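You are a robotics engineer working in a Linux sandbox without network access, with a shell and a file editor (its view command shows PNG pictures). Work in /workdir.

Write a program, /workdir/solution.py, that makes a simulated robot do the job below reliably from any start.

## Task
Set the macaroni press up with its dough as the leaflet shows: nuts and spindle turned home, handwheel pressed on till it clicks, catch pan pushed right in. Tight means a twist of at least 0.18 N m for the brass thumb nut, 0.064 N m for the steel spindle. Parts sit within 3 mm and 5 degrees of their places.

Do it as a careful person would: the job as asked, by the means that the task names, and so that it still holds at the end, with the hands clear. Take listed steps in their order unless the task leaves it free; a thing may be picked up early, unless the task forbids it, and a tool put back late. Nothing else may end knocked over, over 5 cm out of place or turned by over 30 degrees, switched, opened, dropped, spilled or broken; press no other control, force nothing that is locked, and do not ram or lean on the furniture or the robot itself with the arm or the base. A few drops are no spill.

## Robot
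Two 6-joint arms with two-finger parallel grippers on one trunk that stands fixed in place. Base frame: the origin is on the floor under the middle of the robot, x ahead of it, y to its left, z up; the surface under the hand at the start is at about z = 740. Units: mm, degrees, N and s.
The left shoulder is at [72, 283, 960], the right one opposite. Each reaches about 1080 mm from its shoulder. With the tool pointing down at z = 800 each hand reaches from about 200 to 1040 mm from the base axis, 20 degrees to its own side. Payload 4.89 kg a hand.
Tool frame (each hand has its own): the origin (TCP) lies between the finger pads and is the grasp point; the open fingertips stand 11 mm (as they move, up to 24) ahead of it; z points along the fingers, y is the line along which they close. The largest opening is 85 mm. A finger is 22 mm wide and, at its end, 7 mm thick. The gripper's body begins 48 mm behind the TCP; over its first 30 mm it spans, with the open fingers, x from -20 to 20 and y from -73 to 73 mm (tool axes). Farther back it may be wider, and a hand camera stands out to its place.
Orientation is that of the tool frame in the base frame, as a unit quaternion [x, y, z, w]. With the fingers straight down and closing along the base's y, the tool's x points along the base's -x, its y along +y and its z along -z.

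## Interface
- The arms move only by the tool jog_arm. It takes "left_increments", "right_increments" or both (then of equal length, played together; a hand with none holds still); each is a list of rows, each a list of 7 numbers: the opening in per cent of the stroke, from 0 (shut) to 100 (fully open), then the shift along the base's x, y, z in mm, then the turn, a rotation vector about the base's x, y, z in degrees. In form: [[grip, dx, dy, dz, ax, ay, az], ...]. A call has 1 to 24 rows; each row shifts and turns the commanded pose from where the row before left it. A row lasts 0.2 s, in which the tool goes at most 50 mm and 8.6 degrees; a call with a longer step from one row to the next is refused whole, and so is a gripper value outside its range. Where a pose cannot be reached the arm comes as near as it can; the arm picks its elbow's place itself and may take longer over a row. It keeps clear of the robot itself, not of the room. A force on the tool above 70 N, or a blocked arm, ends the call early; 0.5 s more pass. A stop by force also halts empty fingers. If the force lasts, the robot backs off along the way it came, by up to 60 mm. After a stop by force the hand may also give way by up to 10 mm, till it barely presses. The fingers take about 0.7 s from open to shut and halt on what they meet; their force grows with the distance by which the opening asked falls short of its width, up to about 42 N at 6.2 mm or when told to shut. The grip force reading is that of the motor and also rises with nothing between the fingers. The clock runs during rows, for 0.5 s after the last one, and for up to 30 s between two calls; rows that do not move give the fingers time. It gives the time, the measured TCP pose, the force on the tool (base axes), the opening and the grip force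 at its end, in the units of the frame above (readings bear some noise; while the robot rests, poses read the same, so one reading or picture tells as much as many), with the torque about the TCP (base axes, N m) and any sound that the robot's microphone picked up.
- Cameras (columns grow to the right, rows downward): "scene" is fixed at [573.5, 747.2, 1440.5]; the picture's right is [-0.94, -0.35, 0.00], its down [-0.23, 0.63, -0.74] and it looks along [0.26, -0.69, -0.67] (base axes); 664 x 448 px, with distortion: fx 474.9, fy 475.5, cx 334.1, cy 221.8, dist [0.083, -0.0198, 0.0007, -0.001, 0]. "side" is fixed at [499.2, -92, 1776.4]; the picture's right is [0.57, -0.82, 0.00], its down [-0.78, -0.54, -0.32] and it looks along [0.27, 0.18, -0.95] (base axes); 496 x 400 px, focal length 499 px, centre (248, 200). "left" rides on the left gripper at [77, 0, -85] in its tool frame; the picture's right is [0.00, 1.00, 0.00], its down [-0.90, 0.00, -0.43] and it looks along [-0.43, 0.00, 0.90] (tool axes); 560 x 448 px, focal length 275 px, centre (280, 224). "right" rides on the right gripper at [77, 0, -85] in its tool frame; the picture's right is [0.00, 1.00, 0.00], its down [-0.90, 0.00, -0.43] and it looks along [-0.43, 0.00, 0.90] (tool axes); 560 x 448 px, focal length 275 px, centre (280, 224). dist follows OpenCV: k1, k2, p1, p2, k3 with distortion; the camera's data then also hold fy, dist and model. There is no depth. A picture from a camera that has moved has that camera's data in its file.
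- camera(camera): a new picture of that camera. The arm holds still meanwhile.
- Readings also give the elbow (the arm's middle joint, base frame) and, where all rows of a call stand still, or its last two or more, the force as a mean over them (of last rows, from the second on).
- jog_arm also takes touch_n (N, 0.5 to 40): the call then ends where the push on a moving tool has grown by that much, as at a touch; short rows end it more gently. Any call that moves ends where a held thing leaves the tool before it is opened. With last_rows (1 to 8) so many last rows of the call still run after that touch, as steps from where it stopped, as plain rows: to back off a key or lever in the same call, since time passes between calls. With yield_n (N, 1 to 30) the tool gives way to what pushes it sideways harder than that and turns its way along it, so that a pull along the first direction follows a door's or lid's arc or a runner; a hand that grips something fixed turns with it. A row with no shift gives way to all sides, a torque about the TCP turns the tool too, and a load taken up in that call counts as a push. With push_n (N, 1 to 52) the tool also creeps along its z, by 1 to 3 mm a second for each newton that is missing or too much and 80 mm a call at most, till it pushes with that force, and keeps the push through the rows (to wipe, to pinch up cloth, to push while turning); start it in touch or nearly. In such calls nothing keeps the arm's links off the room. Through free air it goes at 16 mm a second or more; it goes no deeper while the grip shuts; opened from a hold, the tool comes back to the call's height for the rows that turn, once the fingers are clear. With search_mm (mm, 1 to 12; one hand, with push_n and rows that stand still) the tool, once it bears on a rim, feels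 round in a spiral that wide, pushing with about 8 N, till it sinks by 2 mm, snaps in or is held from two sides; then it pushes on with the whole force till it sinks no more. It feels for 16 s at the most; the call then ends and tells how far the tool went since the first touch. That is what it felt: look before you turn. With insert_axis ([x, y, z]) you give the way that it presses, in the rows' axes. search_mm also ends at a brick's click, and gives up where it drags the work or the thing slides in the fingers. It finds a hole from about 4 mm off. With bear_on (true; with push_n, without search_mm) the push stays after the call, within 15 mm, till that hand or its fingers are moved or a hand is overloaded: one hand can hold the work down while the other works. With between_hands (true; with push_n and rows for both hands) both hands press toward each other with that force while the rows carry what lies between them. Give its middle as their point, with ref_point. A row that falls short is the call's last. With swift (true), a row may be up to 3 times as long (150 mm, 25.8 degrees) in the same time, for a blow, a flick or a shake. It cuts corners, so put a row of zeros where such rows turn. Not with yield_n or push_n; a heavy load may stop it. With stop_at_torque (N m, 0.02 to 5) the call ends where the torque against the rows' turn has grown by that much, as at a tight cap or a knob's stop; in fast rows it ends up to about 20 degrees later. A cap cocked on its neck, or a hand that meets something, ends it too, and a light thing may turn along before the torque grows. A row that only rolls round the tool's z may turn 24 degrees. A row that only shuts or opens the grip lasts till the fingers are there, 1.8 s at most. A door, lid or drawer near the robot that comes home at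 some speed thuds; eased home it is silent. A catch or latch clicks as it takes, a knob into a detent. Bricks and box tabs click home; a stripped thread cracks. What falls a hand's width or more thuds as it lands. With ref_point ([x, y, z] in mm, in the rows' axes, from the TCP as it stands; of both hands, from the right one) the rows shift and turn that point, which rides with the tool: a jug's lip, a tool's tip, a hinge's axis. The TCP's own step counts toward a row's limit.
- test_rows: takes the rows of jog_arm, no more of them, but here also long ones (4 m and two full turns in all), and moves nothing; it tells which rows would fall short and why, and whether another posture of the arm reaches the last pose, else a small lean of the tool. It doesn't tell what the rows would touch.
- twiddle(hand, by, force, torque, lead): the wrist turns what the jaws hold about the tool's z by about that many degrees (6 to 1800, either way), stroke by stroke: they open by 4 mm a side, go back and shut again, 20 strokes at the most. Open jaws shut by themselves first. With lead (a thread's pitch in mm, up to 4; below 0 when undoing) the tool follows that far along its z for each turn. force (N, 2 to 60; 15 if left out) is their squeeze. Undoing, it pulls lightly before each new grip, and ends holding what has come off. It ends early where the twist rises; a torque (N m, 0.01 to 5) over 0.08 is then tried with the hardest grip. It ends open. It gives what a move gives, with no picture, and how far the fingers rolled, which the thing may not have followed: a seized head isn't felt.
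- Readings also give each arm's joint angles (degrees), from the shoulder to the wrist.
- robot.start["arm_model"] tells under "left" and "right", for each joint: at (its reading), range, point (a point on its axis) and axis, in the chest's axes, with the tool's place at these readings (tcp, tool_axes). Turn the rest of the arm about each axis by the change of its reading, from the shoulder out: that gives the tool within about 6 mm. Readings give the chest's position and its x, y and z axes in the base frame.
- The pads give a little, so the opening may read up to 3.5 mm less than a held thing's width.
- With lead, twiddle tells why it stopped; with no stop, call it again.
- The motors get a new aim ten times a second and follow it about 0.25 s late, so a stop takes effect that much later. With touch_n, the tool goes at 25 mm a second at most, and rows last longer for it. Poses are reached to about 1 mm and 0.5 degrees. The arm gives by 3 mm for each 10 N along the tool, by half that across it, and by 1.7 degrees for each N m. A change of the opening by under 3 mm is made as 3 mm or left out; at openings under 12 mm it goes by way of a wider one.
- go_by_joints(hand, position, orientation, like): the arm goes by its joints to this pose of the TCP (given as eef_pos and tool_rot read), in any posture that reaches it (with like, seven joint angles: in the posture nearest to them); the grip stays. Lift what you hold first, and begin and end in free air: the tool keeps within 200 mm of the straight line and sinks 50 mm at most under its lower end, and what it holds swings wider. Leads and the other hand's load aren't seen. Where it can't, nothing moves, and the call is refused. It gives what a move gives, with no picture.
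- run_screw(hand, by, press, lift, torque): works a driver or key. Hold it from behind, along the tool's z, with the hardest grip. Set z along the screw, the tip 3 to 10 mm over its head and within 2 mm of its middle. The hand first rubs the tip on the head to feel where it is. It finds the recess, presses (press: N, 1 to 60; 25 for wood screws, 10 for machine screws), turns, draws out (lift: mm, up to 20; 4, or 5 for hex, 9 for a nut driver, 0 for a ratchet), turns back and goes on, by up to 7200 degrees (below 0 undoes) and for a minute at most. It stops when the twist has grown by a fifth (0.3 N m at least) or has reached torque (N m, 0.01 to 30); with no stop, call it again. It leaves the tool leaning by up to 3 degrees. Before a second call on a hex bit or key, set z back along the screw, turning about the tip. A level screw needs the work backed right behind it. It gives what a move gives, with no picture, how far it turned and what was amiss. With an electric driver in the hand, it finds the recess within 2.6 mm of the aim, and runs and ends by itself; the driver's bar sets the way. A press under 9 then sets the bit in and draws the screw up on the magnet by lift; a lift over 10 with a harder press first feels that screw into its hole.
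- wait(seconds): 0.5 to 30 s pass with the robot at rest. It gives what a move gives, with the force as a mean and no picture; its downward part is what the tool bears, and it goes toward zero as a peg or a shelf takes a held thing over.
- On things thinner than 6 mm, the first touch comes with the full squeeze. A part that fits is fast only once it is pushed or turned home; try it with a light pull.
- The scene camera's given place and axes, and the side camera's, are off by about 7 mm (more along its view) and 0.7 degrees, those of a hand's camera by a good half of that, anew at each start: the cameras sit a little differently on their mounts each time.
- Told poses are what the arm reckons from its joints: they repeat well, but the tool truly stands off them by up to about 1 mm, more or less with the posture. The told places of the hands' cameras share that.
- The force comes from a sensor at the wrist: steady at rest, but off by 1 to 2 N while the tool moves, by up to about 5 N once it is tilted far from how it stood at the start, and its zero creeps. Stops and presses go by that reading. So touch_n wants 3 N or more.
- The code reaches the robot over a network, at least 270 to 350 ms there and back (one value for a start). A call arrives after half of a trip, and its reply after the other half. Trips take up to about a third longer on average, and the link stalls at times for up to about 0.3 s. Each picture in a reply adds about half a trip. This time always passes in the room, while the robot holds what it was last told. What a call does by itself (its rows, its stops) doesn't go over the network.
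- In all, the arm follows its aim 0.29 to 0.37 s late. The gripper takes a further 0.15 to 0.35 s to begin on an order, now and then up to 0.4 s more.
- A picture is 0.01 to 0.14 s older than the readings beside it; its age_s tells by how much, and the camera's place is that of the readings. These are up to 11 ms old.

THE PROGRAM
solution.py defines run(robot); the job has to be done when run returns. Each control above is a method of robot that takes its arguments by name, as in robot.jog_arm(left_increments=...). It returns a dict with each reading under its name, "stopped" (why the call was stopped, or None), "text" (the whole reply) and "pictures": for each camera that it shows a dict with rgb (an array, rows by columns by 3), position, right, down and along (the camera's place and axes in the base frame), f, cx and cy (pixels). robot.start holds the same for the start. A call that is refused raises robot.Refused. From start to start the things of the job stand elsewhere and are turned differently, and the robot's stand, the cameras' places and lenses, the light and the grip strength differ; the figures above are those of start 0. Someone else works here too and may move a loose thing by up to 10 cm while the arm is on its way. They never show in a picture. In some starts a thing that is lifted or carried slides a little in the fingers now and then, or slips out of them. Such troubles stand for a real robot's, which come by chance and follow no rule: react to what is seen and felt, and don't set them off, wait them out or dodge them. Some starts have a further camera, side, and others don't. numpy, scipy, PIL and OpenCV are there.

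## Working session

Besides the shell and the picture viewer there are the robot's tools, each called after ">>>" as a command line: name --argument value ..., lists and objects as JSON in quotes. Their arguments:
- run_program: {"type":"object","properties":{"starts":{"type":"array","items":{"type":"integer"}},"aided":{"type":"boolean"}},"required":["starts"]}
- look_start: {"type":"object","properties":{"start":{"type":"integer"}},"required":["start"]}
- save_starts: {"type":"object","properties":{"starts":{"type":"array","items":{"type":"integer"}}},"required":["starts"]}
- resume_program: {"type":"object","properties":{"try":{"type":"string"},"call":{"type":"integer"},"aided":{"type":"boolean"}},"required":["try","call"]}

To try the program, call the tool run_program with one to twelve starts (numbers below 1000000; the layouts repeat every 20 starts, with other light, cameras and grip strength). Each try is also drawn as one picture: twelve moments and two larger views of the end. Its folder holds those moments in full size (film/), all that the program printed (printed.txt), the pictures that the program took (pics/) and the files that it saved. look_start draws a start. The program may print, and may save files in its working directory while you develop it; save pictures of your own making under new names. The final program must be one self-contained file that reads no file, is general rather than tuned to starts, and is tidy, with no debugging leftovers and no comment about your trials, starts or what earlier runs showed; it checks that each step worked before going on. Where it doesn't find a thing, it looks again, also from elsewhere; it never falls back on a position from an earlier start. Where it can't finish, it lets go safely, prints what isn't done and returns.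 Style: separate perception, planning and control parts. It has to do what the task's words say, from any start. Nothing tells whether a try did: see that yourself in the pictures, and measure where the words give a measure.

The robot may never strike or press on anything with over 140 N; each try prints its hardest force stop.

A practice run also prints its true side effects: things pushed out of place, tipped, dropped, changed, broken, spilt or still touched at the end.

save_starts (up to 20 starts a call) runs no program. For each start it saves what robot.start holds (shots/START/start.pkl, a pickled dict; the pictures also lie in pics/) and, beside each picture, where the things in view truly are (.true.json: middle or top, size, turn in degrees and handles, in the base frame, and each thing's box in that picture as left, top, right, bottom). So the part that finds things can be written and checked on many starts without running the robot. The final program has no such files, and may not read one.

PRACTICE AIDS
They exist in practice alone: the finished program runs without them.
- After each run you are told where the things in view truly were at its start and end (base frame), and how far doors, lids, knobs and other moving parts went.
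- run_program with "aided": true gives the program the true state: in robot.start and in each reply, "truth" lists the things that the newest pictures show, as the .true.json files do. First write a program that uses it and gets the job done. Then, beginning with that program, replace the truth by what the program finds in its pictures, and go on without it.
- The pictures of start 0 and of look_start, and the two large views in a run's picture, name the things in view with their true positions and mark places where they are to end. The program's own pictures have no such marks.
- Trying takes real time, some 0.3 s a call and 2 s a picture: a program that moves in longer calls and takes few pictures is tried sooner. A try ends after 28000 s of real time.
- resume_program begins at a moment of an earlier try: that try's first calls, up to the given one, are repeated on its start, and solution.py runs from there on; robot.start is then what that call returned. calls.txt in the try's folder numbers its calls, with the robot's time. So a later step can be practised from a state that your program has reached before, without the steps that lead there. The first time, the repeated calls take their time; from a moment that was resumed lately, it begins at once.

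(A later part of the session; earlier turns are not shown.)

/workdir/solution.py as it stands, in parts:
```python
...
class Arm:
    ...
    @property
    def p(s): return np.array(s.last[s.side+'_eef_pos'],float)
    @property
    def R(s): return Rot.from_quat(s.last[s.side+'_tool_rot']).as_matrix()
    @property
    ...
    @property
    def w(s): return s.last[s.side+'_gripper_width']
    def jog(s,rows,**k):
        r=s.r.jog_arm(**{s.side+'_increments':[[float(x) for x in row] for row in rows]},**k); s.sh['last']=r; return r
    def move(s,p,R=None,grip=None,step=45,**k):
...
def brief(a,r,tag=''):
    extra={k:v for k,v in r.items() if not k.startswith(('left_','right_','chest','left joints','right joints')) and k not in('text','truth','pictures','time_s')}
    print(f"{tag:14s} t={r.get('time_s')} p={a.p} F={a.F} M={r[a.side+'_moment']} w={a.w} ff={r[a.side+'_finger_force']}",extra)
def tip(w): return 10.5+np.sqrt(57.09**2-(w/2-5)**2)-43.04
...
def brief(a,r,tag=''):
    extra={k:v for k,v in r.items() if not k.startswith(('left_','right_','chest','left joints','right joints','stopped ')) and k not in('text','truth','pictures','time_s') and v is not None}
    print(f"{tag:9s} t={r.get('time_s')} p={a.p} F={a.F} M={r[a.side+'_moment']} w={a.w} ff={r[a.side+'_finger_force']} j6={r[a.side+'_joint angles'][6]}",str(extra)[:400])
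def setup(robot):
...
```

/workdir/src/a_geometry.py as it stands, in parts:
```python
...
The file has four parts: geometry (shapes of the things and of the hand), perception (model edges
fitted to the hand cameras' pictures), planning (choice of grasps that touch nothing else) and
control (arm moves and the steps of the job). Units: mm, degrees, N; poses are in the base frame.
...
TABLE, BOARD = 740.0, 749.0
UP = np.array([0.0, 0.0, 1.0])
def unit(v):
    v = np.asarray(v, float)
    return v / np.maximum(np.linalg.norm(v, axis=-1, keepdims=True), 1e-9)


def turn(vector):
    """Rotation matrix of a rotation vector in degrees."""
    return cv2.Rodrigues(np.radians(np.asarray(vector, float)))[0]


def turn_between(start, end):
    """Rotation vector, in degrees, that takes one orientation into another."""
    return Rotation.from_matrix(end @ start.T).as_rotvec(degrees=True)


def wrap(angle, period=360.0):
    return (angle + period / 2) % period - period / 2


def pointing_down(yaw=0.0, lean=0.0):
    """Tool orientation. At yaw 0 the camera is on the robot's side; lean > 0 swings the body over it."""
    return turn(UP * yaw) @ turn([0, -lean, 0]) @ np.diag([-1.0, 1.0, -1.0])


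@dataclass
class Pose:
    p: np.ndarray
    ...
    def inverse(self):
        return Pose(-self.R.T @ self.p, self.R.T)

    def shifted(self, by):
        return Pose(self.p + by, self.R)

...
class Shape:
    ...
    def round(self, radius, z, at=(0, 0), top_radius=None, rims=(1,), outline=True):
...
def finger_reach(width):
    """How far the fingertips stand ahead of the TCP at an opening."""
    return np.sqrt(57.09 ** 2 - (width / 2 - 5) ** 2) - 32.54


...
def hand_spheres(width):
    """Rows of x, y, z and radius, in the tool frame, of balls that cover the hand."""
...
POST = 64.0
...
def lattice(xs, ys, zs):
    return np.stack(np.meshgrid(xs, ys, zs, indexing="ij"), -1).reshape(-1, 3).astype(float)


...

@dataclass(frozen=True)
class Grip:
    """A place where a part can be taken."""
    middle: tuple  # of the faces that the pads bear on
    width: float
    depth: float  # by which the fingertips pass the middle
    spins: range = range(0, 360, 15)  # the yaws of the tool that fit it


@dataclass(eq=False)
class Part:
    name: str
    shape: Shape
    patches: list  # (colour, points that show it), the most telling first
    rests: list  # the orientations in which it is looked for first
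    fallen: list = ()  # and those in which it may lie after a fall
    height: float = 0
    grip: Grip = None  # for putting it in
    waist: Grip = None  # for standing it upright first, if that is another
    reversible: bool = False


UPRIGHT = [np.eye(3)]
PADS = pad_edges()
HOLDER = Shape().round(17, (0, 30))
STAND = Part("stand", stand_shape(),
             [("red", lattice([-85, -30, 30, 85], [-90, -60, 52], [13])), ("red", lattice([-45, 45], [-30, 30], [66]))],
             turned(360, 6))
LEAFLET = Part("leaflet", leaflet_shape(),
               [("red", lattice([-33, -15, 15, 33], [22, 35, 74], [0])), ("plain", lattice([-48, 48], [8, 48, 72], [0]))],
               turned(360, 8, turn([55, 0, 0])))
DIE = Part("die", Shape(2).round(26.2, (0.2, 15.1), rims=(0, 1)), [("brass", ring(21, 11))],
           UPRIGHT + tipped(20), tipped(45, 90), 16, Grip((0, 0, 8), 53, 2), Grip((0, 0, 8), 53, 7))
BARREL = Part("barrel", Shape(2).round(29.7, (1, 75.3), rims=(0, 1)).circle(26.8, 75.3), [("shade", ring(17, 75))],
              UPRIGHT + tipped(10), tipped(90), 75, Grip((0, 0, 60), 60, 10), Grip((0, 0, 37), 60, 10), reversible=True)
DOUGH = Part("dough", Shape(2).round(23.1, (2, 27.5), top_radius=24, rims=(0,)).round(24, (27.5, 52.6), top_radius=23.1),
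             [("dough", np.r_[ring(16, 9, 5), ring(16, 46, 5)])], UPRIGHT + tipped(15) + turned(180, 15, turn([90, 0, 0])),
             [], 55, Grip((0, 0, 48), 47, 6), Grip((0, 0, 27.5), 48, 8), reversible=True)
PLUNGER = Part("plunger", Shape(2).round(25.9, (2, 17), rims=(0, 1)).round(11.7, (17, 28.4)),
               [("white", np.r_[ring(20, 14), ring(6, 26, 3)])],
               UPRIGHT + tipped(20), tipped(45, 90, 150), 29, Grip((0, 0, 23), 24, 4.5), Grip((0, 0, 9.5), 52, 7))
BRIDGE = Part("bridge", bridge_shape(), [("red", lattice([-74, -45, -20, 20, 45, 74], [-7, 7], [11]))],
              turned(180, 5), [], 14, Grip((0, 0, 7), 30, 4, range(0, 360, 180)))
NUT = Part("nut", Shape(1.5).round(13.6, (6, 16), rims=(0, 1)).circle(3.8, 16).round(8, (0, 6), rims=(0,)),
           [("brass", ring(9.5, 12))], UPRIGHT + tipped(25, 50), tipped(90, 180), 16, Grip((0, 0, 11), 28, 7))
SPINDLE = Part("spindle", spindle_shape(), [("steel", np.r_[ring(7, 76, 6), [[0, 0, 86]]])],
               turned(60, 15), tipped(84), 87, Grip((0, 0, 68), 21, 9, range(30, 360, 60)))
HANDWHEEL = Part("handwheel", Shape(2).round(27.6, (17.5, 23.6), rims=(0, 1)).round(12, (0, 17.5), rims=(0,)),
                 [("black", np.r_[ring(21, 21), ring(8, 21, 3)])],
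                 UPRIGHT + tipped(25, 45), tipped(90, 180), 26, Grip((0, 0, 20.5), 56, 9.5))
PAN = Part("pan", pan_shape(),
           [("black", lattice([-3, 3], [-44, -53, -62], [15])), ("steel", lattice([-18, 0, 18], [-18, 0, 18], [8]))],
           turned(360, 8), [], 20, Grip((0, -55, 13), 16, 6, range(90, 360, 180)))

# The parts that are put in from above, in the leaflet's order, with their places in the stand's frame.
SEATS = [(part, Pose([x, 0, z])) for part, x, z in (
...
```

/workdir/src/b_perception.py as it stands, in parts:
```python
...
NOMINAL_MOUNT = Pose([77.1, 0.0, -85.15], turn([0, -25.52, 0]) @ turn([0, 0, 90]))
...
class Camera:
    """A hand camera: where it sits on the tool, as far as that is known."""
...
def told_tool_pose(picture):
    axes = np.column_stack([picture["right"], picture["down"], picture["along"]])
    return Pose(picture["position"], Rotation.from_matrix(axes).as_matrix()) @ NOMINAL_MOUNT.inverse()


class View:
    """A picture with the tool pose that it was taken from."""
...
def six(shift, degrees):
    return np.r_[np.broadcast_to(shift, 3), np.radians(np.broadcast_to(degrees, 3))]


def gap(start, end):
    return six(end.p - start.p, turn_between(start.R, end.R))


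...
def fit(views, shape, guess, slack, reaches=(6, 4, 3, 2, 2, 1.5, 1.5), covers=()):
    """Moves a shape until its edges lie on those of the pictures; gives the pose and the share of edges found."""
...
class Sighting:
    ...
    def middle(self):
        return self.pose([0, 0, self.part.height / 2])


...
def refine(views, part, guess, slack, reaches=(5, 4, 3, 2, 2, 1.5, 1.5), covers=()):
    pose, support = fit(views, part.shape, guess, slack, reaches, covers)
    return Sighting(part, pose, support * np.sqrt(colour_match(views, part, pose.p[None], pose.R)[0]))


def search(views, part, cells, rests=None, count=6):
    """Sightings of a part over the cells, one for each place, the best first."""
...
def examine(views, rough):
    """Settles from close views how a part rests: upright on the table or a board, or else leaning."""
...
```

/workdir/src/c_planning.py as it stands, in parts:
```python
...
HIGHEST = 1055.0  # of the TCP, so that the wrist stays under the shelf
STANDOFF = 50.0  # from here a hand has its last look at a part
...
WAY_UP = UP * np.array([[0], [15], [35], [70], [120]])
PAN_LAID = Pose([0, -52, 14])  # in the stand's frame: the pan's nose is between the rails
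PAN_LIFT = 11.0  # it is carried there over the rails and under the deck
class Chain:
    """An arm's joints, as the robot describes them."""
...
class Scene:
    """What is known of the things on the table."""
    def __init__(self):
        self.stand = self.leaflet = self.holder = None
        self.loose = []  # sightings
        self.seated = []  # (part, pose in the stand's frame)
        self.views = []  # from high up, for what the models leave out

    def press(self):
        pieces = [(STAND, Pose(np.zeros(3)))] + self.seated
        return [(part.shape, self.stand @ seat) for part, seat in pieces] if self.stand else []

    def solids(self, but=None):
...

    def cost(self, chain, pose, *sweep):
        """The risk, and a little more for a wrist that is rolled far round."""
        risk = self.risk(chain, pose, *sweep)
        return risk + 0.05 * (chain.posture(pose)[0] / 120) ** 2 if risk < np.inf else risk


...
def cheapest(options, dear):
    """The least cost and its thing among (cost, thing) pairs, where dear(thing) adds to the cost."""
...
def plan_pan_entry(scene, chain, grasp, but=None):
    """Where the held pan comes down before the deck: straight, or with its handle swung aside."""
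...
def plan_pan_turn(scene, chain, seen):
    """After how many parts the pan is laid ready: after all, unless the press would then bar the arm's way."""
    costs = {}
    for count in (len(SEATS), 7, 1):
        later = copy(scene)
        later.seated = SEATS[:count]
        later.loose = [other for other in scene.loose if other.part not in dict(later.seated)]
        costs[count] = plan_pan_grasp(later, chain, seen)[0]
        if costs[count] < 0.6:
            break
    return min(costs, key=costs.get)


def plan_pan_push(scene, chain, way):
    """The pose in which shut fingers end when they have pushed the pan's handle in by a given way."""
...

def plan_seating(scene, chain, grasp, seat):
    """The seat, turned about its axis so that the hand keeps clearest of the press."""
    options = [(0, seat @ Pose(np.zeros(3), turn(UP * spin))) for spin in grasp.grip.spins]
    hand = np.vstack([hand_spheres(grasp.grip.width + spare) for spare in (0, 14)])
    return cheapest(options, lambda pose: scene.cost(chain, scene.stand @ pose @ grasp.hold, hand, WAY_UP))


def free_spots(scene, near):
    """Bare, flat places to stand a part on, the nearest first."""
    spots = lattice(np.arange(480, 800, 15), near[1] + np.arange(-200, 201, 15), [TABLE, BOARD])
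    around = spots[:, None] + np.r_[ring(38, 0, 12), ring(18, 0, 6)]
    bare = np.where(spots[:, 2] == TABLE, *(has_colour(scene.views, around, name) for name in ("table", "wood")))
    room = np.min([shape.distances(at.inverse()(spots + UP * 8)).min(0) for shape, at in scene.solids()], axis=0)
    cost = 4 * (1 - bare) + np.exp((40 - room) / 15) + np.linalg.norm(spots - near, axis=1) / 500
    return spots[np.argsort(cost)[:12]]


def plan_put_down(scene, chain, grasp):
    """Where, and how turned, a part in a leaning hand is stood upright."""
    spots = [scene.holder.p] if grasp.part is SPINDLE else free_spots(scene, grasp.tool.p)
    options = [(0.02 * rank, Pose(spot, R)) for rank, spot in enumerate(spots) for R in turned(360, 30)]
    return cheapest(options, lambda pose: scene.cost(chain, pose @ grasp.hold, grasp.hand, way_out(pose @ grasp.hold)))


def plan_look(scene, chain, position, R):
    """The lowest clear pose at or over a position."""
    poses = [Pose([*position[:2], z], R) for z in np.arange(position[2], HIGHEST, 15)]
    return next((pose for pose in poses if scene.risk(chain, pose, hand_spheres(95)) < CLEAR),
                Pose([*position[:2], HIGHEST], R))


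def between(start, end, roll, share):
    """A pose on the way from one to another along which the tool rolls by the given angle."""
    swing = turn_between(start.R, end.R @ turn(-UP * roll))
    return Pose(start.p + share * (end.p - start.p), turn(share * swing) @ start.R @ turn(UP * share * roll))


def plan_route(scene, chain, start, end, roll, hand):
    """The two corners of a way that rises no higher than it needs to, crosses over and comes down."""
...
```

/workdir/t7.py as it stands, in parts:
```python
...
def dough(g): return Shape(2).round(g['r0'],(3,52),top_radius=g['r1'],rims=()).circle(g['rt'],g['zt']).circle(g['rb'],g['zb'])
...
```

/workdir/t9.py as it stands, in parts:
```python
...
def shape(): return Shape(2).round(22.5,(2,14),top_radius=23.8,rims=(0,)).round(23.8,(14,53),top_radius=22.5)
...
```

View /workdir/v/a.png

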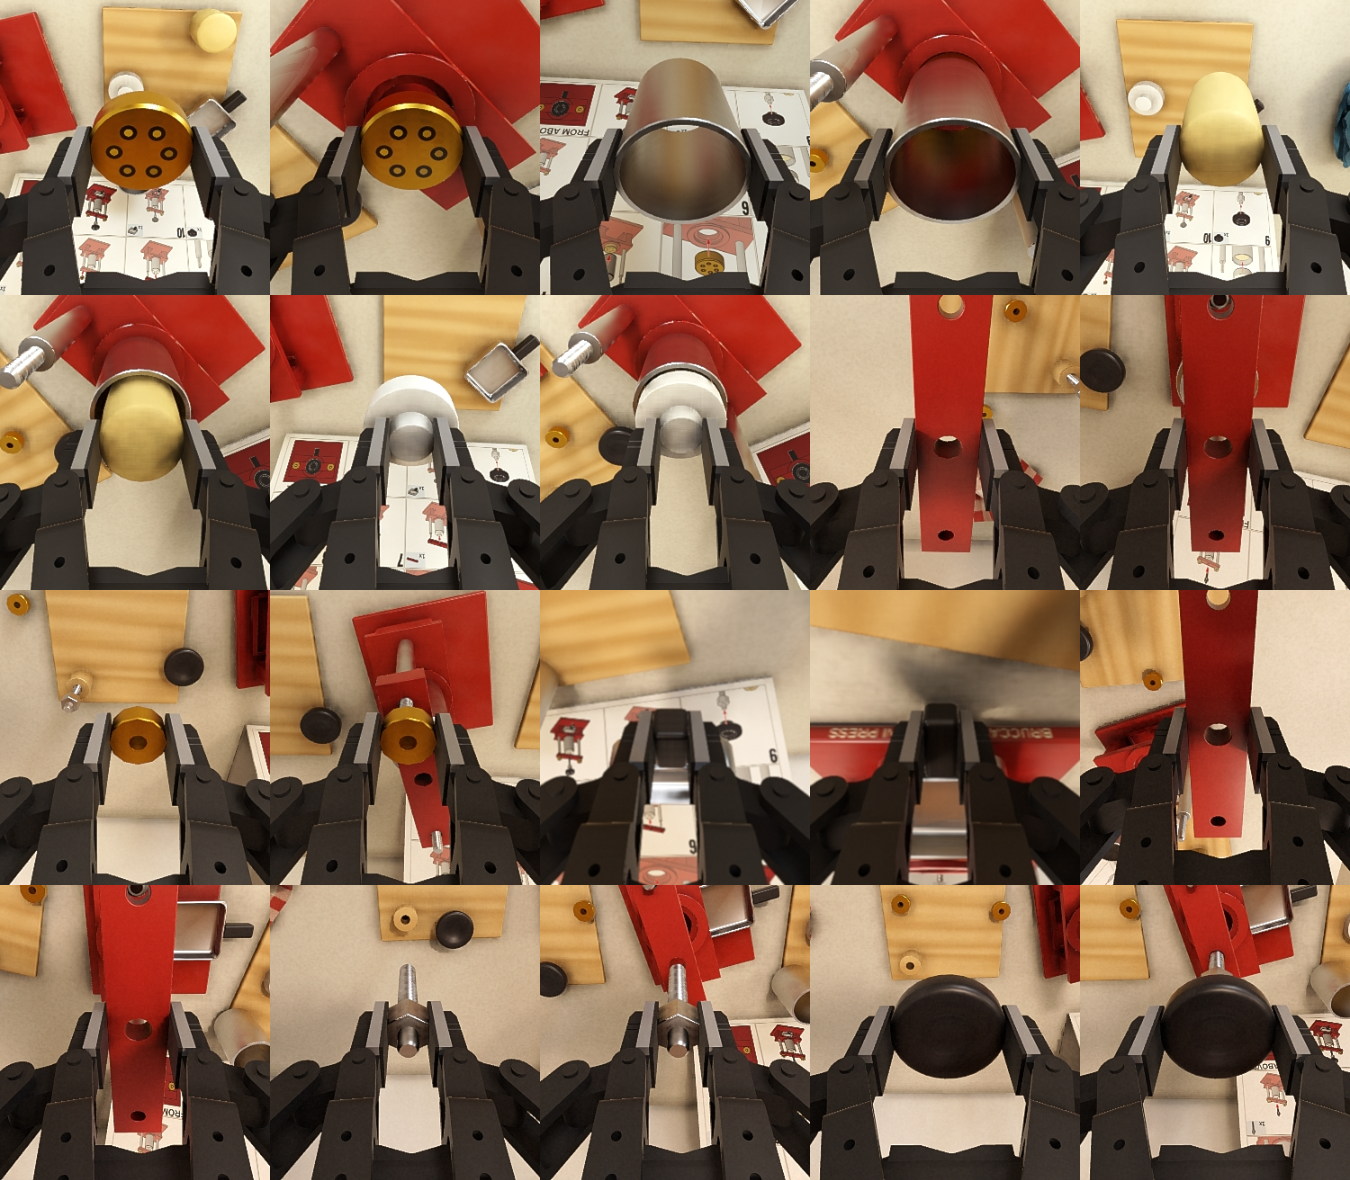

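```bash
cd /workdir && python - <<'EOF'
a=open('src/a_geometry.py').read()
a=a[:a.index("# The parts that are put in from above")]
a+='''
@dataclass(frozen=True)
class Thread:
    pitch: float
    torque: float  # N m, to which it is tightened
    speed: float  # degrees in a row of a stroke


@dataclass(eq=False)
class Seat:
    """A part's place in the stand's frame, with two heights over it."""
    part: Part
    pose: Pose
    mouth: float = 0  # where the part would meet a rim if it were out of line
    rest: float = 0  # to where it is lowered
    thread: Thread = None


SEATS = [  # in the leaflet's order
    Seat(DIE, Pose([0, 0, 66]), 4),
    Seat(BARREL, Pose([0, 0, 70]), 12),
    Seat(DOUGH, Pose([0, 0, 82]), 63, 23),
    Seat(PLUNGER, Pose([0, 0, 137]), 8),
    Seat(BRIDGE, Pose([0, 0, 168]), 27),
    Seat(NUT, Pose([POST, 0, 182]), 13, 7, Thread(1.25, 0.28, 20)),
    Seat(NUT, Pose([-POST, 0, 182]), 13, 7, Thread(1.25, 0.28, 20)),
    Seat(SPINDLE, Pose([0, 0, 166.5]), 15.5, 13, Thread(4, 0.125, 10)),
    Seat(HANDWHEEL, Pose([0, 0, 242]), 11, 2)]
PAN_HOME = Seat(PAN, Pose([0, 0, 14]))
'''
open('src/a_geometry.py','w').write(a)

c=open('src/c_planning.py').read()
c=c.replace('''        self.seated = []  # (part, pose in the stand's frame)
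''','''        self.seated = []
''').replace('''        pieces = [(STAND, Pose(np.zeros(3)))] + self.seated
        return [(part.shape, self.stand @ seat) for part, seat in pieces] if self.stand else []
''','''        pieces = [(seat.part.shape, self.stand @ seat.pose) for seat in self.seated]
        return [(STAND.shape, self.stand)] + pieces if self.stand else []

    def note(self, seen):
        """Enters a sighting in place of those that it contradicts."""
        self.loose = [other for other in self.loose if np.linalg.norm(other.middle - seen.middle) > 22] + [seen]

    def forget(self, seen):
        self.loose = [other for other in self.loose if other is not seen]
''').replace("other.part not in dict(later.seated)]","other.part not in [seat.part for seat in later.seated]]")
old=c[c.index("    def cost(self"):c.index("@dataclass\nclass Grasp")]
c=c.replace(old,'''    def cost(self, chain, pose, *sweep, roll=0):
        """The risk, and a little more for a wrist that is far from a roll."""
        risk = self.risk(chain, pose, *sweep)
        return risk + 0.05 * ((chain.posture(pose)[0] - roll) / 120) ** 2 if risk < np.inf else risk


''')
old=c[c.index("def plan_seating("):c.index("def free_spots(")]
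c=c.replace(old,'''def plan_seating(scene, chain, grasp, seat):
    """Where a held part is lowered to, turned so that the hand keeps clearest; a screw's has room to turn."""
    options = [(0, seat.pose @ Pose(UP * seat.rest, turn(UP * spin))) for spin in grasp.grip.spins]
    hand = np.vstack([hand_spheres(grasp.grip.width + spare) for spare in (0, 14)])
    return cheapest(options, lambda pose: scene.cost(chain, scene.stand @ pose @ grasp.hold, hand, WAY_UP,
                                                     roll=-110 if seat.thread else 0))


''')
open('src/c_planning.py','w').write(c)
EOF
cat >> src/b_perception.py <<'EOF'


def held_pose(view, part, expected, pivot):
    """A held part's pose in the tool frame: it may have slid between the pads or swung about them."""
    view = copy(view)
    view.tool = Pose(np.zeros(3))
    unmoved = fit([view], part.shape, expected, six([0.4, 0.3, 0.4], 0.3), (2, 1.5, 1.5))
    guesses = [Pose(pivot + UP * slide, turn([0, swing, 0])) @ expected.shifted(-pivot)
               for slide, swing in ((0, 0), (5, 0), (0, -9), (0, 9))]
    moved = max((fit([view], part.shape, guess, six([2, 0.3, 3], [0.3, 4, 0.3]), (7, 5, 3, 2, 1.5, 1.5))
                 for guess in guesses), key=lambda fitted: fitted[1])
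    return moved if moved[1] > unmoved[1] + 0.1 else (expected, unmoved[1])
EOF
cat > src/d_control.py <<'EOF'


# ======================================================================================
# Control
# ======================================================================================

OPEN = 85.0
SEEN = 0.42  # the score from which a sighting is believed
ATTEMPTS = 5


class Setback(Exception):
    """A step went wrong; another attempt may put it right."""


def steps_through(poses):
    return [np.r_[b.p - a.p, turn_between(a.R, b.R)] for a, b in zip(poses, poses[1:])]


def eased_steps(start, end, pace, roll=0.0):
    """Rows of a straight move that begins and ends at half its pace (mm a row)."""
    angle = abs(roll) + np.linalg.norm(turn_between(start.R, end.R @ turn(-UP * roll)))
    length = max(np.linalg.norm(end.p - start.p) / pace, angle / 8.3)
    if length < 0.003:
        return []
    count = int(np.ceil(length))
    shares = np.r_[0, (np.arange(count) + 0.5) / count, 1] if length > 0.3 else [0, 1]
    return steps_through([between(start, end, roll, share) for share in shares])


def pause(rows):
    return [np.zeros(6)] * rows


class Arm:
    """The moves and readings of one arm."""

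    def __init__(self, robot, side, scene):
        self.robot, self.side, self.scene = robot, side, scene
        self.outward = 1 if side == "left" else -1
        self.chain, self.camera = Chain(robot.start, side), Camera()
        self.opening, self.grasp, self.sounds = OPEN, None, ""
        self.offset = told_tool_pose(robot.start["pictures"][side]).p - robot.start[side + "_eef_pos"]
        self._take(robot.start)

    def _take(self, reply):
        self.reply = reply
        self.pose = Pose(self.read("eef_pos") + self.offset, Rotation.from_quat(self.read("tool_rot")).as_matrix())
        self.sounds += str(reply.get("heard") or "")

    def read(self, name):
        return np.array(self.reply[f"{self.side}_{name}"], float)

    @property
    def roll(self):
        return self.chain.sense * self.read("joint angles")[6]

    def look(self):
        picture = self.robot.camera(camera=self.side)["pictures"][self.side]
        return View(picture, self.camera, self.read("gripper_width"))

    def jog(self, steps, **options):
        """Runs rows of shift and turn; tells why they were stopped, if they were."""
        for first in range(0, len(steps), 24):
            rows = [[100 * self.opening / OPEN, *map(float, step)] for step in steps[first:first + 24]]
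            self._take(self.robot.jog_arm(**{self.side + "_increments": rows}, **options))
            if self.reply["stopped"]:
                return self.reply["stopped"]
        return None

    def move(self, steps):
        stopped = self.jog(steps)
        if stopped:
            raise Setback(stopped)

    def set_fingers(self, opening):
        self.opening = float(np.clip(opening, 0, OPEN))
        self.move(pause(1))

    def glide(self, pose, pace=20):
        self.move(eased_steps(self.pose, pose, pace) + pause(2))

    def line_up(self, pose):
        for _ in range(3):
            if np.abs(gap(self.pose, pose) / six(0.25, 0.25)).max() < 1:
                break
            self.glide(pose, 10)

    def travel(self, pose):
        """Goes up, across and down to a pose."""
        posture = self.chain.posture(pose)
        if posture is None:
            raise Setback("a pose is out of reach")
        roll = posture[0] - self.roll
        hand = self.grasp.load if self.grasp else hand_spheres(max(self.opening, self.read("gripper_width")))
        rise, fall = plan_route(self.scene, self.chain, self.pose, pose, roll, hand)
        pace = 30 if self.grasp else 45
        self.move(eased_steps(self.pose, rise, pace) + eased_steps(rise, fall, pace, roll)
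                  + eased_steps(fall, pose, 22) + pause(2))

    def creep(self, pose, pace=2.0, touch=5.0):
        """Goes toward a pose until something is touched; gives the way that is left."""
        start = self.pose
        angle = np.linalg.norm(turn_between(start.R, pose.R))
        count = int(max(np.linalg.norm(pose.p - start.p) / pace, angle / 2)) + 1
        if not self.jog(steps_through([between(start, pose, 0, i / count) for i in range(count + 1)]), touch_n=touch):
            self.jog(pause(2))
        return (pose.p - self.pose.p) @ unit(pose.p - start.p)

    def holds(self, grip):
        return abs(self.read("gripper_width") - grip.width) < (9 if self.opening else 4.5) \
            and self.read("finger_force") > 1.5

    def park(self):
        self.opening = OPEN
        self.travel(Pose([430, self.outward * 420, 1040], pointing_down()))


class Screwing:
    """Turns a held nut or spindle home, stroke by stroke."""

    FIRST, LAST = -165.0, 135.0  # the wrist's roll in a stroke; what is left beyond it serves to tighten

    def __init__(self, arm, seat):
        self.arm, self.thread, self.grip = arm, seat.thread, arm.grasp.grip
        self.home = arm.scene.stand(seat.pose.p)
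        self.height = (arm.pose @ arm.grasp.hold.inverse()).p[2] - self.home[2]
        self.zero = 0.0

    def _rows(self, angle, size, pitch):
        count = int(np.ceil(abs(angle) / size))
        return [np.r_[-UP * pitch * angle / count / 360, self.arm.pose.axis * angle / count]] * count

    def _turn(self, rows, **options):
        before = self.arm.pose.p[2]
        stopped = self.arm.jog(rows, **options)
        self.height -= before - self.arm.pose.p[2]
        if not self.arm.holds(self.grip):
            raise Setback("it left the fingers while it was turned")
        return stopped

    def catch(self):
        """The first stroke, about the thread's own axis and under a light push."""
        arm = self.arm
        axis = (arm.pose @ arm.grasp.hold.inverse()).p
        poses = [Pose(axis, turn(-UP * angle)) @ arm.pose.shifted(-axis) for angle in np.arange(0, self.LAST - arm.roll, 8)]
        self._turn(steps_through(poses) + pause(1), push_n=5, stop_at_torque=2 * self.thread.torque)

    def regrip(self):
        arm, grip = self.arm, self.grip
        level = self.home[2] + self.height + grip.middle[2] - grip.depth + finger_reach(grip.width)
        pose = Pose([*self.home[:2], level], pointing_down(arm.pose.yaw + 180))
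        back = (arm.roll - self.FIRST + 4) // grip.spins.step * grip.spins.step
        arm.set_fingers(grip.width + 14)
        arm.grasp = None
        arm.line_up(pose)
        arm.move(self._rows(-back, 23, 0) + pause(2))
        self.zero = arm.read("moment")[2]
        arm.set_fingers(0)

    def tighten(self):
        for _ in range(9):
            self._turn(self._rows(3, 3, self.thread.pitch) + pause(2))
            if self.arm.read("moment")[2] - self.zero >= self.thread.torque:
                return True
        return False

    def run(self):
        thread = self.thread
        self.catch()
        for _ in range(int(self.height / thread.pitch * 1.2) + 6):
            self.regrip()
            rows = self._rows(self.LAST - self.arm.roll, thread.speed, thread.pitch)
            if self._turn(rows, stop_at_torque=0.6 * thread.torque) and self.tighten():
                if self.height > 3:
                    raise Setback("it is jammed short of home")
                return
        raise Setback("it does not get tight")


class Job:
    def __init__(self, robot):
        self.robot, self.scene = robot, Scene()
        self.left, self.right = self.arms = [Arm(robot, side, self.scene) for side in ("left", "right")]
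        self.busy = None

    def use(self, arm):
        if self.busy not in (None, arm):
            self.busy.park()
        self.busy = arm
        return arm

    def view_from(self, arm, position, yaw=0.0, lean=0.0):
        arm.opening = OPEN
        arm.travel(plan_look(self.scene, arm.chain, position, pointing_down(yaw, lean)))
        return arm.look()

    # ---- finding things

    def stand_in(self, view):
        found = search([view], STAND, lattice(np.arange(400, 950, 6), np.arange(-350, 350, 6), [TABLE]))
        return found[0].pose if found and found[0].score > 0.4 else None

    def find_stand(self, arm):
        for x, y in ((700, 0), (600, 120), (780, -120), (520, -120), (800, 150)):
            self.scene.stand = self.stand_in(self.view_from(arm, [x, y * arm.outward, 1045])) or self.scene.stand
            if self.scene.stand:
                return
        raise Setback("the stand is not to be seen")

    def calibrate(self, arm):
        views = []
        for yaw, lean, ahead, z in ((-60, 0, 30, 1000), (0, -12, 70, 1030), (60, 0, 30, 1000)):
            position = self.scene.stand.p * [1, 1, 0] + turn(UP * yaw * arm.outward) @ [ahead, 0, z]
            views.append(self.view_from(arm, position, yaw * arm.outward, lean))
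        arm.camera.mount = NOMINAL_MOUNT
        self.scene.stand, support = calibrate(arm.camera, views, self.scene.stand)
        if support < 0.5:
            self.scene.stand = None
            raise Setback("the stand does not look as it should")

    def follow_stand(self, arm, view):
        """Brings the stand's pose up to date."""
        covers = self.scene.press()[1:]
        if arm.grasp:
            covers.append((arm.grasp.part.shape, view.tool @ arm.grasp.hold.inverse()))
        slack = six([2, 2, 0.4], [0.02, 0.02, 1])
        pose, support = fit([view], STAND.shape, self.scene.stand, slack, (5, 3, 2, 1.5, 1.5), covers)
        if support < 0.35:
            self.scene.stand = self.stand_in(view) or self.scene.stand
            raise Setback("the stand is not where it was")
        self.scene.stand = pose

    def survey(self, arm, parts, wide=False):
        """Looks over an arm's side of the table for parts."""
        scene = self.scene
        x, y = scene.stand.p[:2]
        spots = [(-50, 330), (110, 300), (30, 170)] + [(-110, 60), (-130, 250), (150, 90), (40, 450)] * wide
        views = [self.view_from(arm, [min(x + ahead, 850), y + aside * arm.outward, 1045]) for ahead, aside in spots]
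        scene.views = [view for view in scene.views if view.camera is not arm.camera] + views
        if not scene.leaflet:
            found = search(views, LEAFLET, scene.cells(np.arange(x + 60, 1050, 5), np.arange(-300, 400, 5))[::2])
            scene.leaflet = found[0].pose if found and found[0].score > SEEN else None
        cells = scene.cells(np.arange(330, 980, 3), y + arm.outward * np.arange(-60 * wide, 560, 3))
        for part in parts:
            scene.loose = [seen for seen in scene.loose if seen.part is not part]
            missing = sum(seat.part is part for seat in SEATS if seat not in scene.seated) or 1
            for seen in search(views, part, cells, part.rests + part.fallen * wide, 12)[:missing]:
                if seen.score > SEEN and all(seen.score > other.score or np.linalg.norm(other.middle - seen.middle) > 22
                                             for other in scene.loose):
                    scene.note(seen)

    def known(self, part):
        return max((seen for seen in self.scene.loose if seen.part is part), key=lambda seen: seen.score, default=None)

    def arm_for(self, seen):
        return self.left if seen.middle[1] > self.scene.stand.p[1] else self.right

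    def locate(self, part):
        """A sighting of a part; where there is none, each side of the table is looked over again."""
        for arm in sorted(self.arms, key=lambda arm: arm is not self.busy):
            if not self.known(part):
                self.survey(self.use(arm), [part], wide=True)
        if not self.known(part):
            raise Setback("it is not to be seen")
        return self.known(part)

    def look_closely(self, arm, seen):
        """Two views from near by, and the sighting that they bear out."""
        scene, part = self.scene, seen.part
        for _ in range(3):
            x, y = seen.pose([0, -20 * (part is PAN), part.height / 2])[:2]
            z = 865 + max(part.height, 55) / 2
            views = [self.view_from(arm, [x, y, z], yaw) for yaw in sorted((-40, 40), key=lambda a: abs(a + arm.roll))]
            scene.forget(seen)
            for reach, rests in ((40 + 30 * (part is PAN), part.rests), (150, part.rests + part.fallen)):
                cells = scene.cells(*(middle + np.arange(-reach, reach, 2.5) for middle in (x, y)))
                found = search(views, part, cells, rests + [seen.pose.R])
                if found and found[0].score > SEEN:
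                    break
            else:
                break
            near, seen = seen.middle, examine(views, found[0])
            scene.note(seen)
            if np.linalg.norm(seen.middle - near) < 30:
                return views, seen
        raise Setback("it is not where it was")

    # ---- taking and putting down

    def take(self, part):
        """Picks a part up; gives the arm that holds it."""
        scene, seen = self.scene, self.locate(part)
        arm = self.use(self.arm_for(seen))
        views, seen = self.look_closely(arm, seen)
        if part is SPINDLE and seen.pose.tilt < 10:
            scene.holder = Pose(seen.pose.p)
        cost, grasp = (plan_pan_grasp if part is PAN else plan_grasp)(scene, arm.chain, seen)
        if cost > 12:
            raise Setback("there is no room to take it")
        arm.opening = grasp.opening
        arm.travel(grasp.tool.shifted(-grasp.tool.axis * STANDOFF))
        views.append(arm.look())
        latest = examine(views, seen)
        if refine(views[-1:], part, latest.pose, six(1, 2), (2, 1.5)).score < 0.3:
            raise Setback("it was moved")
        grasp.tool = latest.pose @ seen.pose.inverse() @ grasp.tool
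        arm.line_up(grasp.tool.shifted(-grasp.tool.axis * (STANDOFF - 8)))
        if arm.creep(grasp.tool, 3) > 3.5:
            raise Setback("the fingers met something")
        grasp.hold = grasp.hold @ grasp.tool.inverse() @ arm.pose
        self.grip(arm, grasp)
        scene.forget(seen)
        try:
            arm.glide(arm.pose.shifted(UP * (45 if part is SPINDLE else 25)), 10)
            if not arm.holds(grasp.grip):
                raise Setback("it slipped out")
        except Setback:
            scene.note(seen)
            raise
        return arm

    def grip(self, arm, grasp):
        """Shuts the fingers: fully on a rigid part, only by a few newtons on the dough."""
        for opening in (40, 37) if grasp.part is DOUGH else (0,):
            arm.set_fingers(opening)
            arm.move(pause(2))
            if arm.read("finger_force") > 2.4:
                break
        if not arm.holds(grasp.grip):
            raise Setback("the fingers missed it")
        arm.grasp = grasp

    def check_hold(self, arm, view):
        grasp = arm.grasp
        expected = grasp.hold.inverse()
        pose, support = held_pose(view, grasp.part, expected, expected(grasp.grip.middle))
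        if not arm.holds(grasp.grip):
            raise Setback("it slipped out")
        if support > 0.4:
            grasp.hold = pose.inverse()

    def let_go(self, arm, width, rise=45):
        arm.set_fingers(width + 14)
        arm.grasp = None
        arm.glide(arm.pose.shifted(-arm.pose.axis * rise), 12)

    def put_down(self, arm):
        """Stands the held part upright on a free spot."""
        grasp = arm.grasp
        cost, spot = plan_put_down(self.scene, arm.chain, grasp)
        if spot is None:
            raise Setback("there is no room to put it down")
        above = UP * (55 if grasp.part is SPINDLE else 30)
        arm.travel(spot.shifted(above) @ grasp.hold)
        self.check_hold(arm, arm.look())
        arm.line_up(spot.shifted(above) @ grasp.hold)
        arm.creep(spot.shifted(-UP * (1 if grasp.part is DOUGH else 4)) @ grasp.hold, touch=3)
        self.let_go(arm, grasp.grip.width + 6)
        self.scene.note(Sighting(grasp.part, spot, 1.0))

    def recover(self):
        """After a setback: puts down what is still held, or else opens the fingers, and rises."""
        arm = self.busy
        arm.jog(pause(2))
        if arm.grasp and arm.holds(arm.grasp.grip):
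            arm.creep(arm.pose.shifted(UP * min(40, HIGHEST - arm.pose.p[2])), 4, 12)
            self.put_down(arm)
            return
        if arm.grasp and arm.grasp.part not in [seen.part for seen in self.scene.loose]:
            self.scene.note(Sighting(arm.grasp.part, Pose([*arm.pose.p[:2], BOARD]), 1.0))
        arm.grasp = None
        if arm.pose.p[2] < HIGHEST - 30:
            arm.set_fingers(max(arm.opening, arm.read("gripper_width") + 12))
            arm.creep(arm.pose.shifted(-arm.pose.axis * 30), 4, 12)

    # ---- putting the press together

    def bring(self, arm, seat):
        """Carries the held part to just over its seat and lines it up; gives where it is to be lowered to."""
        scene, grasp = self.scene, arm.grasp
        place = plan_seating(scene, arm.chain, grasp, seat)[1]
        if place is None:
            raise Setback("its place is out of reach")
        near = seat.mouth - seat.rest + 12
        for height in sorted({max(near, 207 - place.p[2]), near}, reverse=True):
            over = place.shifted(UP * height)
            if arm.pose.p[2] > scene.stand(over.p)[2] and np.linalg.norm((arm.pose.p - scene.stand(over.p))[:2]) < 20:
                arm.glide(scene.stand @ over @ grasp.hold, 15)
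            else:
                arm.travel(scene.stand @ over @ grasp.hold)
            view = arm.look()
            self.check_hold(arm, view)
            self.follow_stand(arm, view)
        arm.line_up(scene.stand @ over @ grasp.hold)
        return scene.stand @ place @ grasp.hold

    def lower(self, arm, seat, tool):
        """Lowers the held part until it bears; feels round for the way in if it stands on a rim."""
        beyond = 0 if seat.part is DOUGH else 3
        allowed = max(2.2, (seat.mouth - seat.rest) / 3)
        if arm.creep(tool.shifted(-UP * beyond), touch=3 if seat.part is DOUGH else 5) - beyond > allowed \
                and seat.part is not DOUGH:
            arm.jog(pause(3), push_n=10, search_mm=4, insert_axis=[0, 0, -1])
        if not arm.holds(arm.grasp.grip):
            raise Setback("it slipped out")
        if arm.pose.p[2] - tool.p[2] > allowed:
            raise Setback("it does not go in")

    def click_on(self, arm):
        for force in (18, 30, 45):
            if "snap" not in arm.sounds:
                arm.jog(pause(6), push_n=force)
        if "snap" not in arm.sounds:
            raise Setback("it does not click")

    def view_of_seat(self, arm, seat):
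        position = self.scene.stand(seat.pose.p) + UP * (seat.part.height + 45)
        view = self.view_from(arm, position, wrap(arm.pose.yaw + 180))
        self.follow_stand(arm, view)
        return view

    def is_seated(self, arm, seat):
        view, pose = self.view_of_seat(arm, seat), self.scene.stand @ seat.pose
        return seat_check(view, seat.part, pose, self.scene.press())

    def put_in(self, seat):
        part = seat.part
        arm = self.take(part)
        if arm.grasp.lean:
            self.put_down(arm)
            arm = self.take(part)
        width, arm.sounds = arm.grasp.grip.width, ""
        self.lower(arm, seat, self.bring(arm, seat))
        if seat.thread:
            Screwing(arm, seat).run()
        if part is HANDWHEEL:
            self.click_on(arm)
        self.let_go(arm, width, 25)
        if not self.is_seated(arm, seat):
            raise Setback("it does not sit in its place")
        self.scene.seated.append(seat)

    def lay_pan(self):
        """Leads the pan's nose under the deck and sets it down between the rails."""
        scene, arm = self.scene, self.take(PAN)
        grasp = arm.grasp
        entry = plan_pan_entry(scene, arm.chain, grasp)[1]
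        arm.travel(scene.stand @ entry.shifted(UP * 110) @ grasp.hold)
        view = arm.look()
        self.check_hold(arm, view)
        self.follow_stand(arm, view)
        arm.line_up(scene.stand @ entry.shifted(UP * 70) @ grasp.hold)
        for pose in (entry, PAN_LAID.shifted(UP * PAN_LIFT)):
            if arm.creep(scene.stand @ pose @ grasp.hold, 3) > 4:
                raise Setback("it meets the press")
            arm.line_up(scene.stand @ pose @ grasp.hold)
        arm.creep(scene.stand @ PAN_LAID.shifted(-UP * 2) @ grasp.hold, 1.5, 4)
        arm.set_fingers(grasp.opening)
        arm.grasp = None
        arm.glide(arm.pose.shifted(UP * 40), 10)
        self.pan_on_stand(arm)

    def pan_on_stand(self, arm):
        """The pan's pose in the stand's frame."""
        scene = self.scene
        out = -scene.stand.R[:, 1]
        yaw = np.degrees(np.arctan2(-out[1], -out[0]))
        views = [self.view_from(arm, scene.stand.p + out * 60 + UP * 260, wrap(yaw + side)) for side in (-30, 30)]
        self.follow_stand(arm, views[-1])
        found = [refine(views, PAN, scene.stand @ PAN_HOME.pose.shifted([0, -way, 0]), six([2, 4, 1], [1, 1, 3]),
                        covers=scene.press()) for way in range(0, 80, 6)]
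        best = max(found, key=lambda seen: seen.score)
        if best.score < 0.3:
            raise Setback("it is not on the stand")
        return scene.stand.inverse() @ best.pose

    def push_pan(self):
        scene = self.scene
        way = 10 - self.pan_on_stand(self.busy).p[1]
        plans = [(*plan_pan_push(scene, arm.chain, way), arm) for arm in self.arms]
        cost, home, arm = min(plans, key=lambda plan: plan[0] + 0.1 * (plan[2] is not self.busy))
        if cost > 12:
            raise Setback("there is no room to push it")
        inward = scene.stand.R[:, 1]
        self.use(arm).set_fingers(0)
        arm.travel(home.shifted(UP * 35 - inward * way))
        if arm.creep(home.shifted(-inward * way), 3) > 3:
            raise Setback("the fingers met something")
        arm.line_up(home.shifted(-inward * way))
        if arm.creep(home.shifted(inward * 5), 2, 6) > 7.5:
            arm.creep(home.shifted(inward * 5), 1, 12)
        arm.glide(arm.pose.shifted(-inward * 15), 8)
        arm.glide(arm.pose.shifted(UP * 50), 12)
        if np.linalg.norm(self.pan_on_stand(arm).p - PAN_HOME.pose.p) > 2.5:
            raise Setback("it is not right in")

    # ---- the whole job

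    def get_to_know(self, arm, parts):
        self.use(arm)
        if not self.scene.stand:
            self.find_stand(arm)
        self.calibrate(arm)
        self.survey(arm, parts)

    def attempt(self, name, step, *arguments):
        for _ in range(ATTEMPTS):
            try:
                step(*arguments)
                print(f"{name}: done")
                return
            except (Setback, self.robot.Refused) as trouble:
                print(f"{name}: {trouble}")
                self.recover()
        raise Setback(f"{name} failed")

    def run(self):
        self.busy = self.left
        self.attempt("right side", self.get_to_know, self.right, [BRIDGE, NUT, SPINDLE, HANDWHEEL])
        self.attempt("left side", self.get_to_know, self.left, [DIE, BARREL, DOUGH, PLUNGER, PAN])
        pan = self.known(PAN)
        pan_turn = plan_pan_turn(self.scene, self.arm_for(pan).chain, pan) if pan else len(SEATS)
        for count, seat in enumerate(SEATS, 1):
            self.attempt(seat.part.name, self.put_in, seat)
            if count == pan_turn:
                self.attempt("pan laid", self.lay_pan)
        self.attempt("pan pushed in", self.push_pan)
        self.busy.park()


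def run(robot):
    Job(robot).run()
EOF
cat >> src/b_perception.py <<'EOF'


def seat_check(view, part, pose, covers):
    return True
EOF
cat > z_debug.py <<'EOF'


# ---------------------------------------------------------------- development only
import pickle as _pk, traceback as _tb, time as _time
np.set_printoptions(precision=2,suppress=True,linewidth=200)
_LOG=open('log.txt','w'); _PICS=[]; _T=[0.0]; _TRUTH={}
def _log(*a): print(f'{_T[0]:6.1f}',*a,file=_LOG,flush=True)
def _ps(p): return 'None' if p is None else f'{p.p.round(1)} y{p.yaw:.0f} t{p.tilt:.1f}'
def _wrap(owner,name,after):
    f=owner[name] if isinstance(owner,dict) else getattr(owner,name)
    def g(*a,**k):
        r=f(*a,**k); after(r,*a,**k); return r
    if isinstance(owner,dict): owner[name]=g
    else: setattr(owner,name,g)
def _truth(reply):
    for t in reply.get('truth') or []:
        if 'nut' in t['name']: _TRUTH.setdefault('nut',{})[t['centre'][2]>900,round(t['centre'][0]/40),round(t['centre'][1]/40)]=t
        else: _TRUTH[t['name'].split()[-1]]=t
    _TRUTH['last']=reply.get('truth')
def _tr(name): return [(t['centre'],t.get('yaw'),t.get('tilt')) for t in _TRUTH.get('last') or [] if t['name'].endswith(name)]
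def _jog(r,arm,steps,**o):
    _T[0]=arm.reply.get('time_s',_T[0]); _truth(arm.reply)
    _log(f'  jog {arm.side[0]} n{len(steps)} {o or ""} p{arm.pose.p.round(1)} roll{arm.roll:.0f} w{arm.read("gripper_width")}/{arm.opening:.0f} ff{arm.read("finger_force")} F{arm.read("contact_force")} Mz{arm.read("moment")[2]}',(r or '')[:130],arm.reply.get('heard') or '')
_wrap(Arm,'jog',_jog)
def _look(arm):
    r=arm.robot.camera(camera=arm.side); pic=r['pictures'][arm.side]; _truth(r)
    v=View(pic,arm.camera,arm.read('gripper_width')); v.index=len(_PICS); g=arm.grasp
    _PICS.append(dict(pic,rgb=cv2.imencode('.png',pic['rgb'])[1],side=arm.side,w=float(arm.read('gripper_width')),mount=(arm.camera.mount.p,arm.camera.mount.R),truth=r.get('truth'),
        stand=arm.scene.stand and (arm.scene.stand.p,arm.scene.stand.R),seated=len(arm.scene.seated),held=g and (g.part.name,g.hold.p,g.hold.R)))
    _log(f' look #{v.index} {arm.side[0]}',(v.tool.p-arm.pose.p).round(1)); return v
Arm.look=_look
G=globals()
_wrap(G,'search',lambda r,views,part,*a,**k:_log(' search',part.name,[v.index for v in views],[f'{s.score:.2f} {_ps(s.pose)}' for s in r[:3]]))
_wrap(G,'examine',lambda r,views,s:_log(' examine',r.part.name,f'{r.score:.2f}',_ps(r.pose),r.middle.round(1),_tr(r.part.name)))
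_wrap(G,'calibrate',lambda r,cam,*a:_log(' calibrate',_ps(r[0]),f'{r[1]:.2f}',gap(NOMINAL_MOUNT,cam.mount)*[1,1,1,57,57,57]))
_wrap(G,'held_pose',lambda r,v,part,e,pv:_log(' held',part.name,f'{r[1]:.2f}',gap(e,r[0])*[1,1,1,57,57,57],'at',(v.tool@r[0])([0,0,part.height/2]).round(1),_tr(part.name)))
for _n in ('plan_grasp','plan_pan_grasp'):
    _wrap(G,_n,lambda r,*a:_log(' grasp',f'{r[0]:.2f}',r[1] and f'lean {r[1].lean} spare {r[1].spare} {_ps(r[1].tool)}'))
for _n in ('plan_seating','plan_put_down','plan_pan_push'):
    _wrap(G,_n,lambda r,*a,_n=_n:_log(' '+_n,f'{r[0]:.2f}',_ps(r[1])))
_wrap(G,'plan_pan_turn',lambda r,*a:_log(' pan turn',r))
_wrap(G,'seat_check',lambda r,v,part,*a:_log(' seat check',part.name,r,_tr(part.name)))
_wrap(Job,'follow_stand',lambda r,j,a,v:_log(' stand',_ps(j.scene.stand),'%.2f'%fit([v],STAND.shape,j.scene.stand,six(.1,.01),(1.5,),j.scene.press()[1:]+([(a.grasp.part.shape,v.tool@a.grasp.hold.inverse())] if a.grasp else []))[1]))
_wrap(Job,'pan_on_stand',lambda r,j,a:_log(' pan on stand',_ps(r),_tr('pan')))
_wrap(Job,'lower',lambda r,j,a,seat,tool:_log(' lowered',seat.part.name,(a.pose.p-tool.p).round(1),_tr(seat.part.name)))
_wrap(Screwing,'_turn',lambda r,s,*a,**k:_log(f' screw height {s.height:.1f} twist {s.arm.read("moment")[2]-s.zero:.2f}',_tr('nut' if s.thread.pitch<2 else 'spindle')))
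_print=print
def print(*a,**k):
    if 'file' not in k:
        _log('==',*a)
        if str(a[0]).endswith('done'): return
    _print(*a,**k)
_run=run
def run(robot):
    try: _run(robot)
    except Exception: _log(_tb.format_exc()); _print(_tb.format_exc()[-600:])
    finally: _pk.dump(_PICS,open('pics.pkl','wb'))
EOF
cat > build.sh <<'EOF'
#!/bin/bash
cd /workdir; cat src/[a-z]_*.py > solution.py
[ "$1" = final ] || cat z_debug.py >> solution.py
[ -n "$2" ] && cat $2 >> solution.py
python -m py_compile solution.py && echo built $(wc -l < solution.py)
EOF
chmod +x build.sh; ./build.sh
```

```text
built 1565
```

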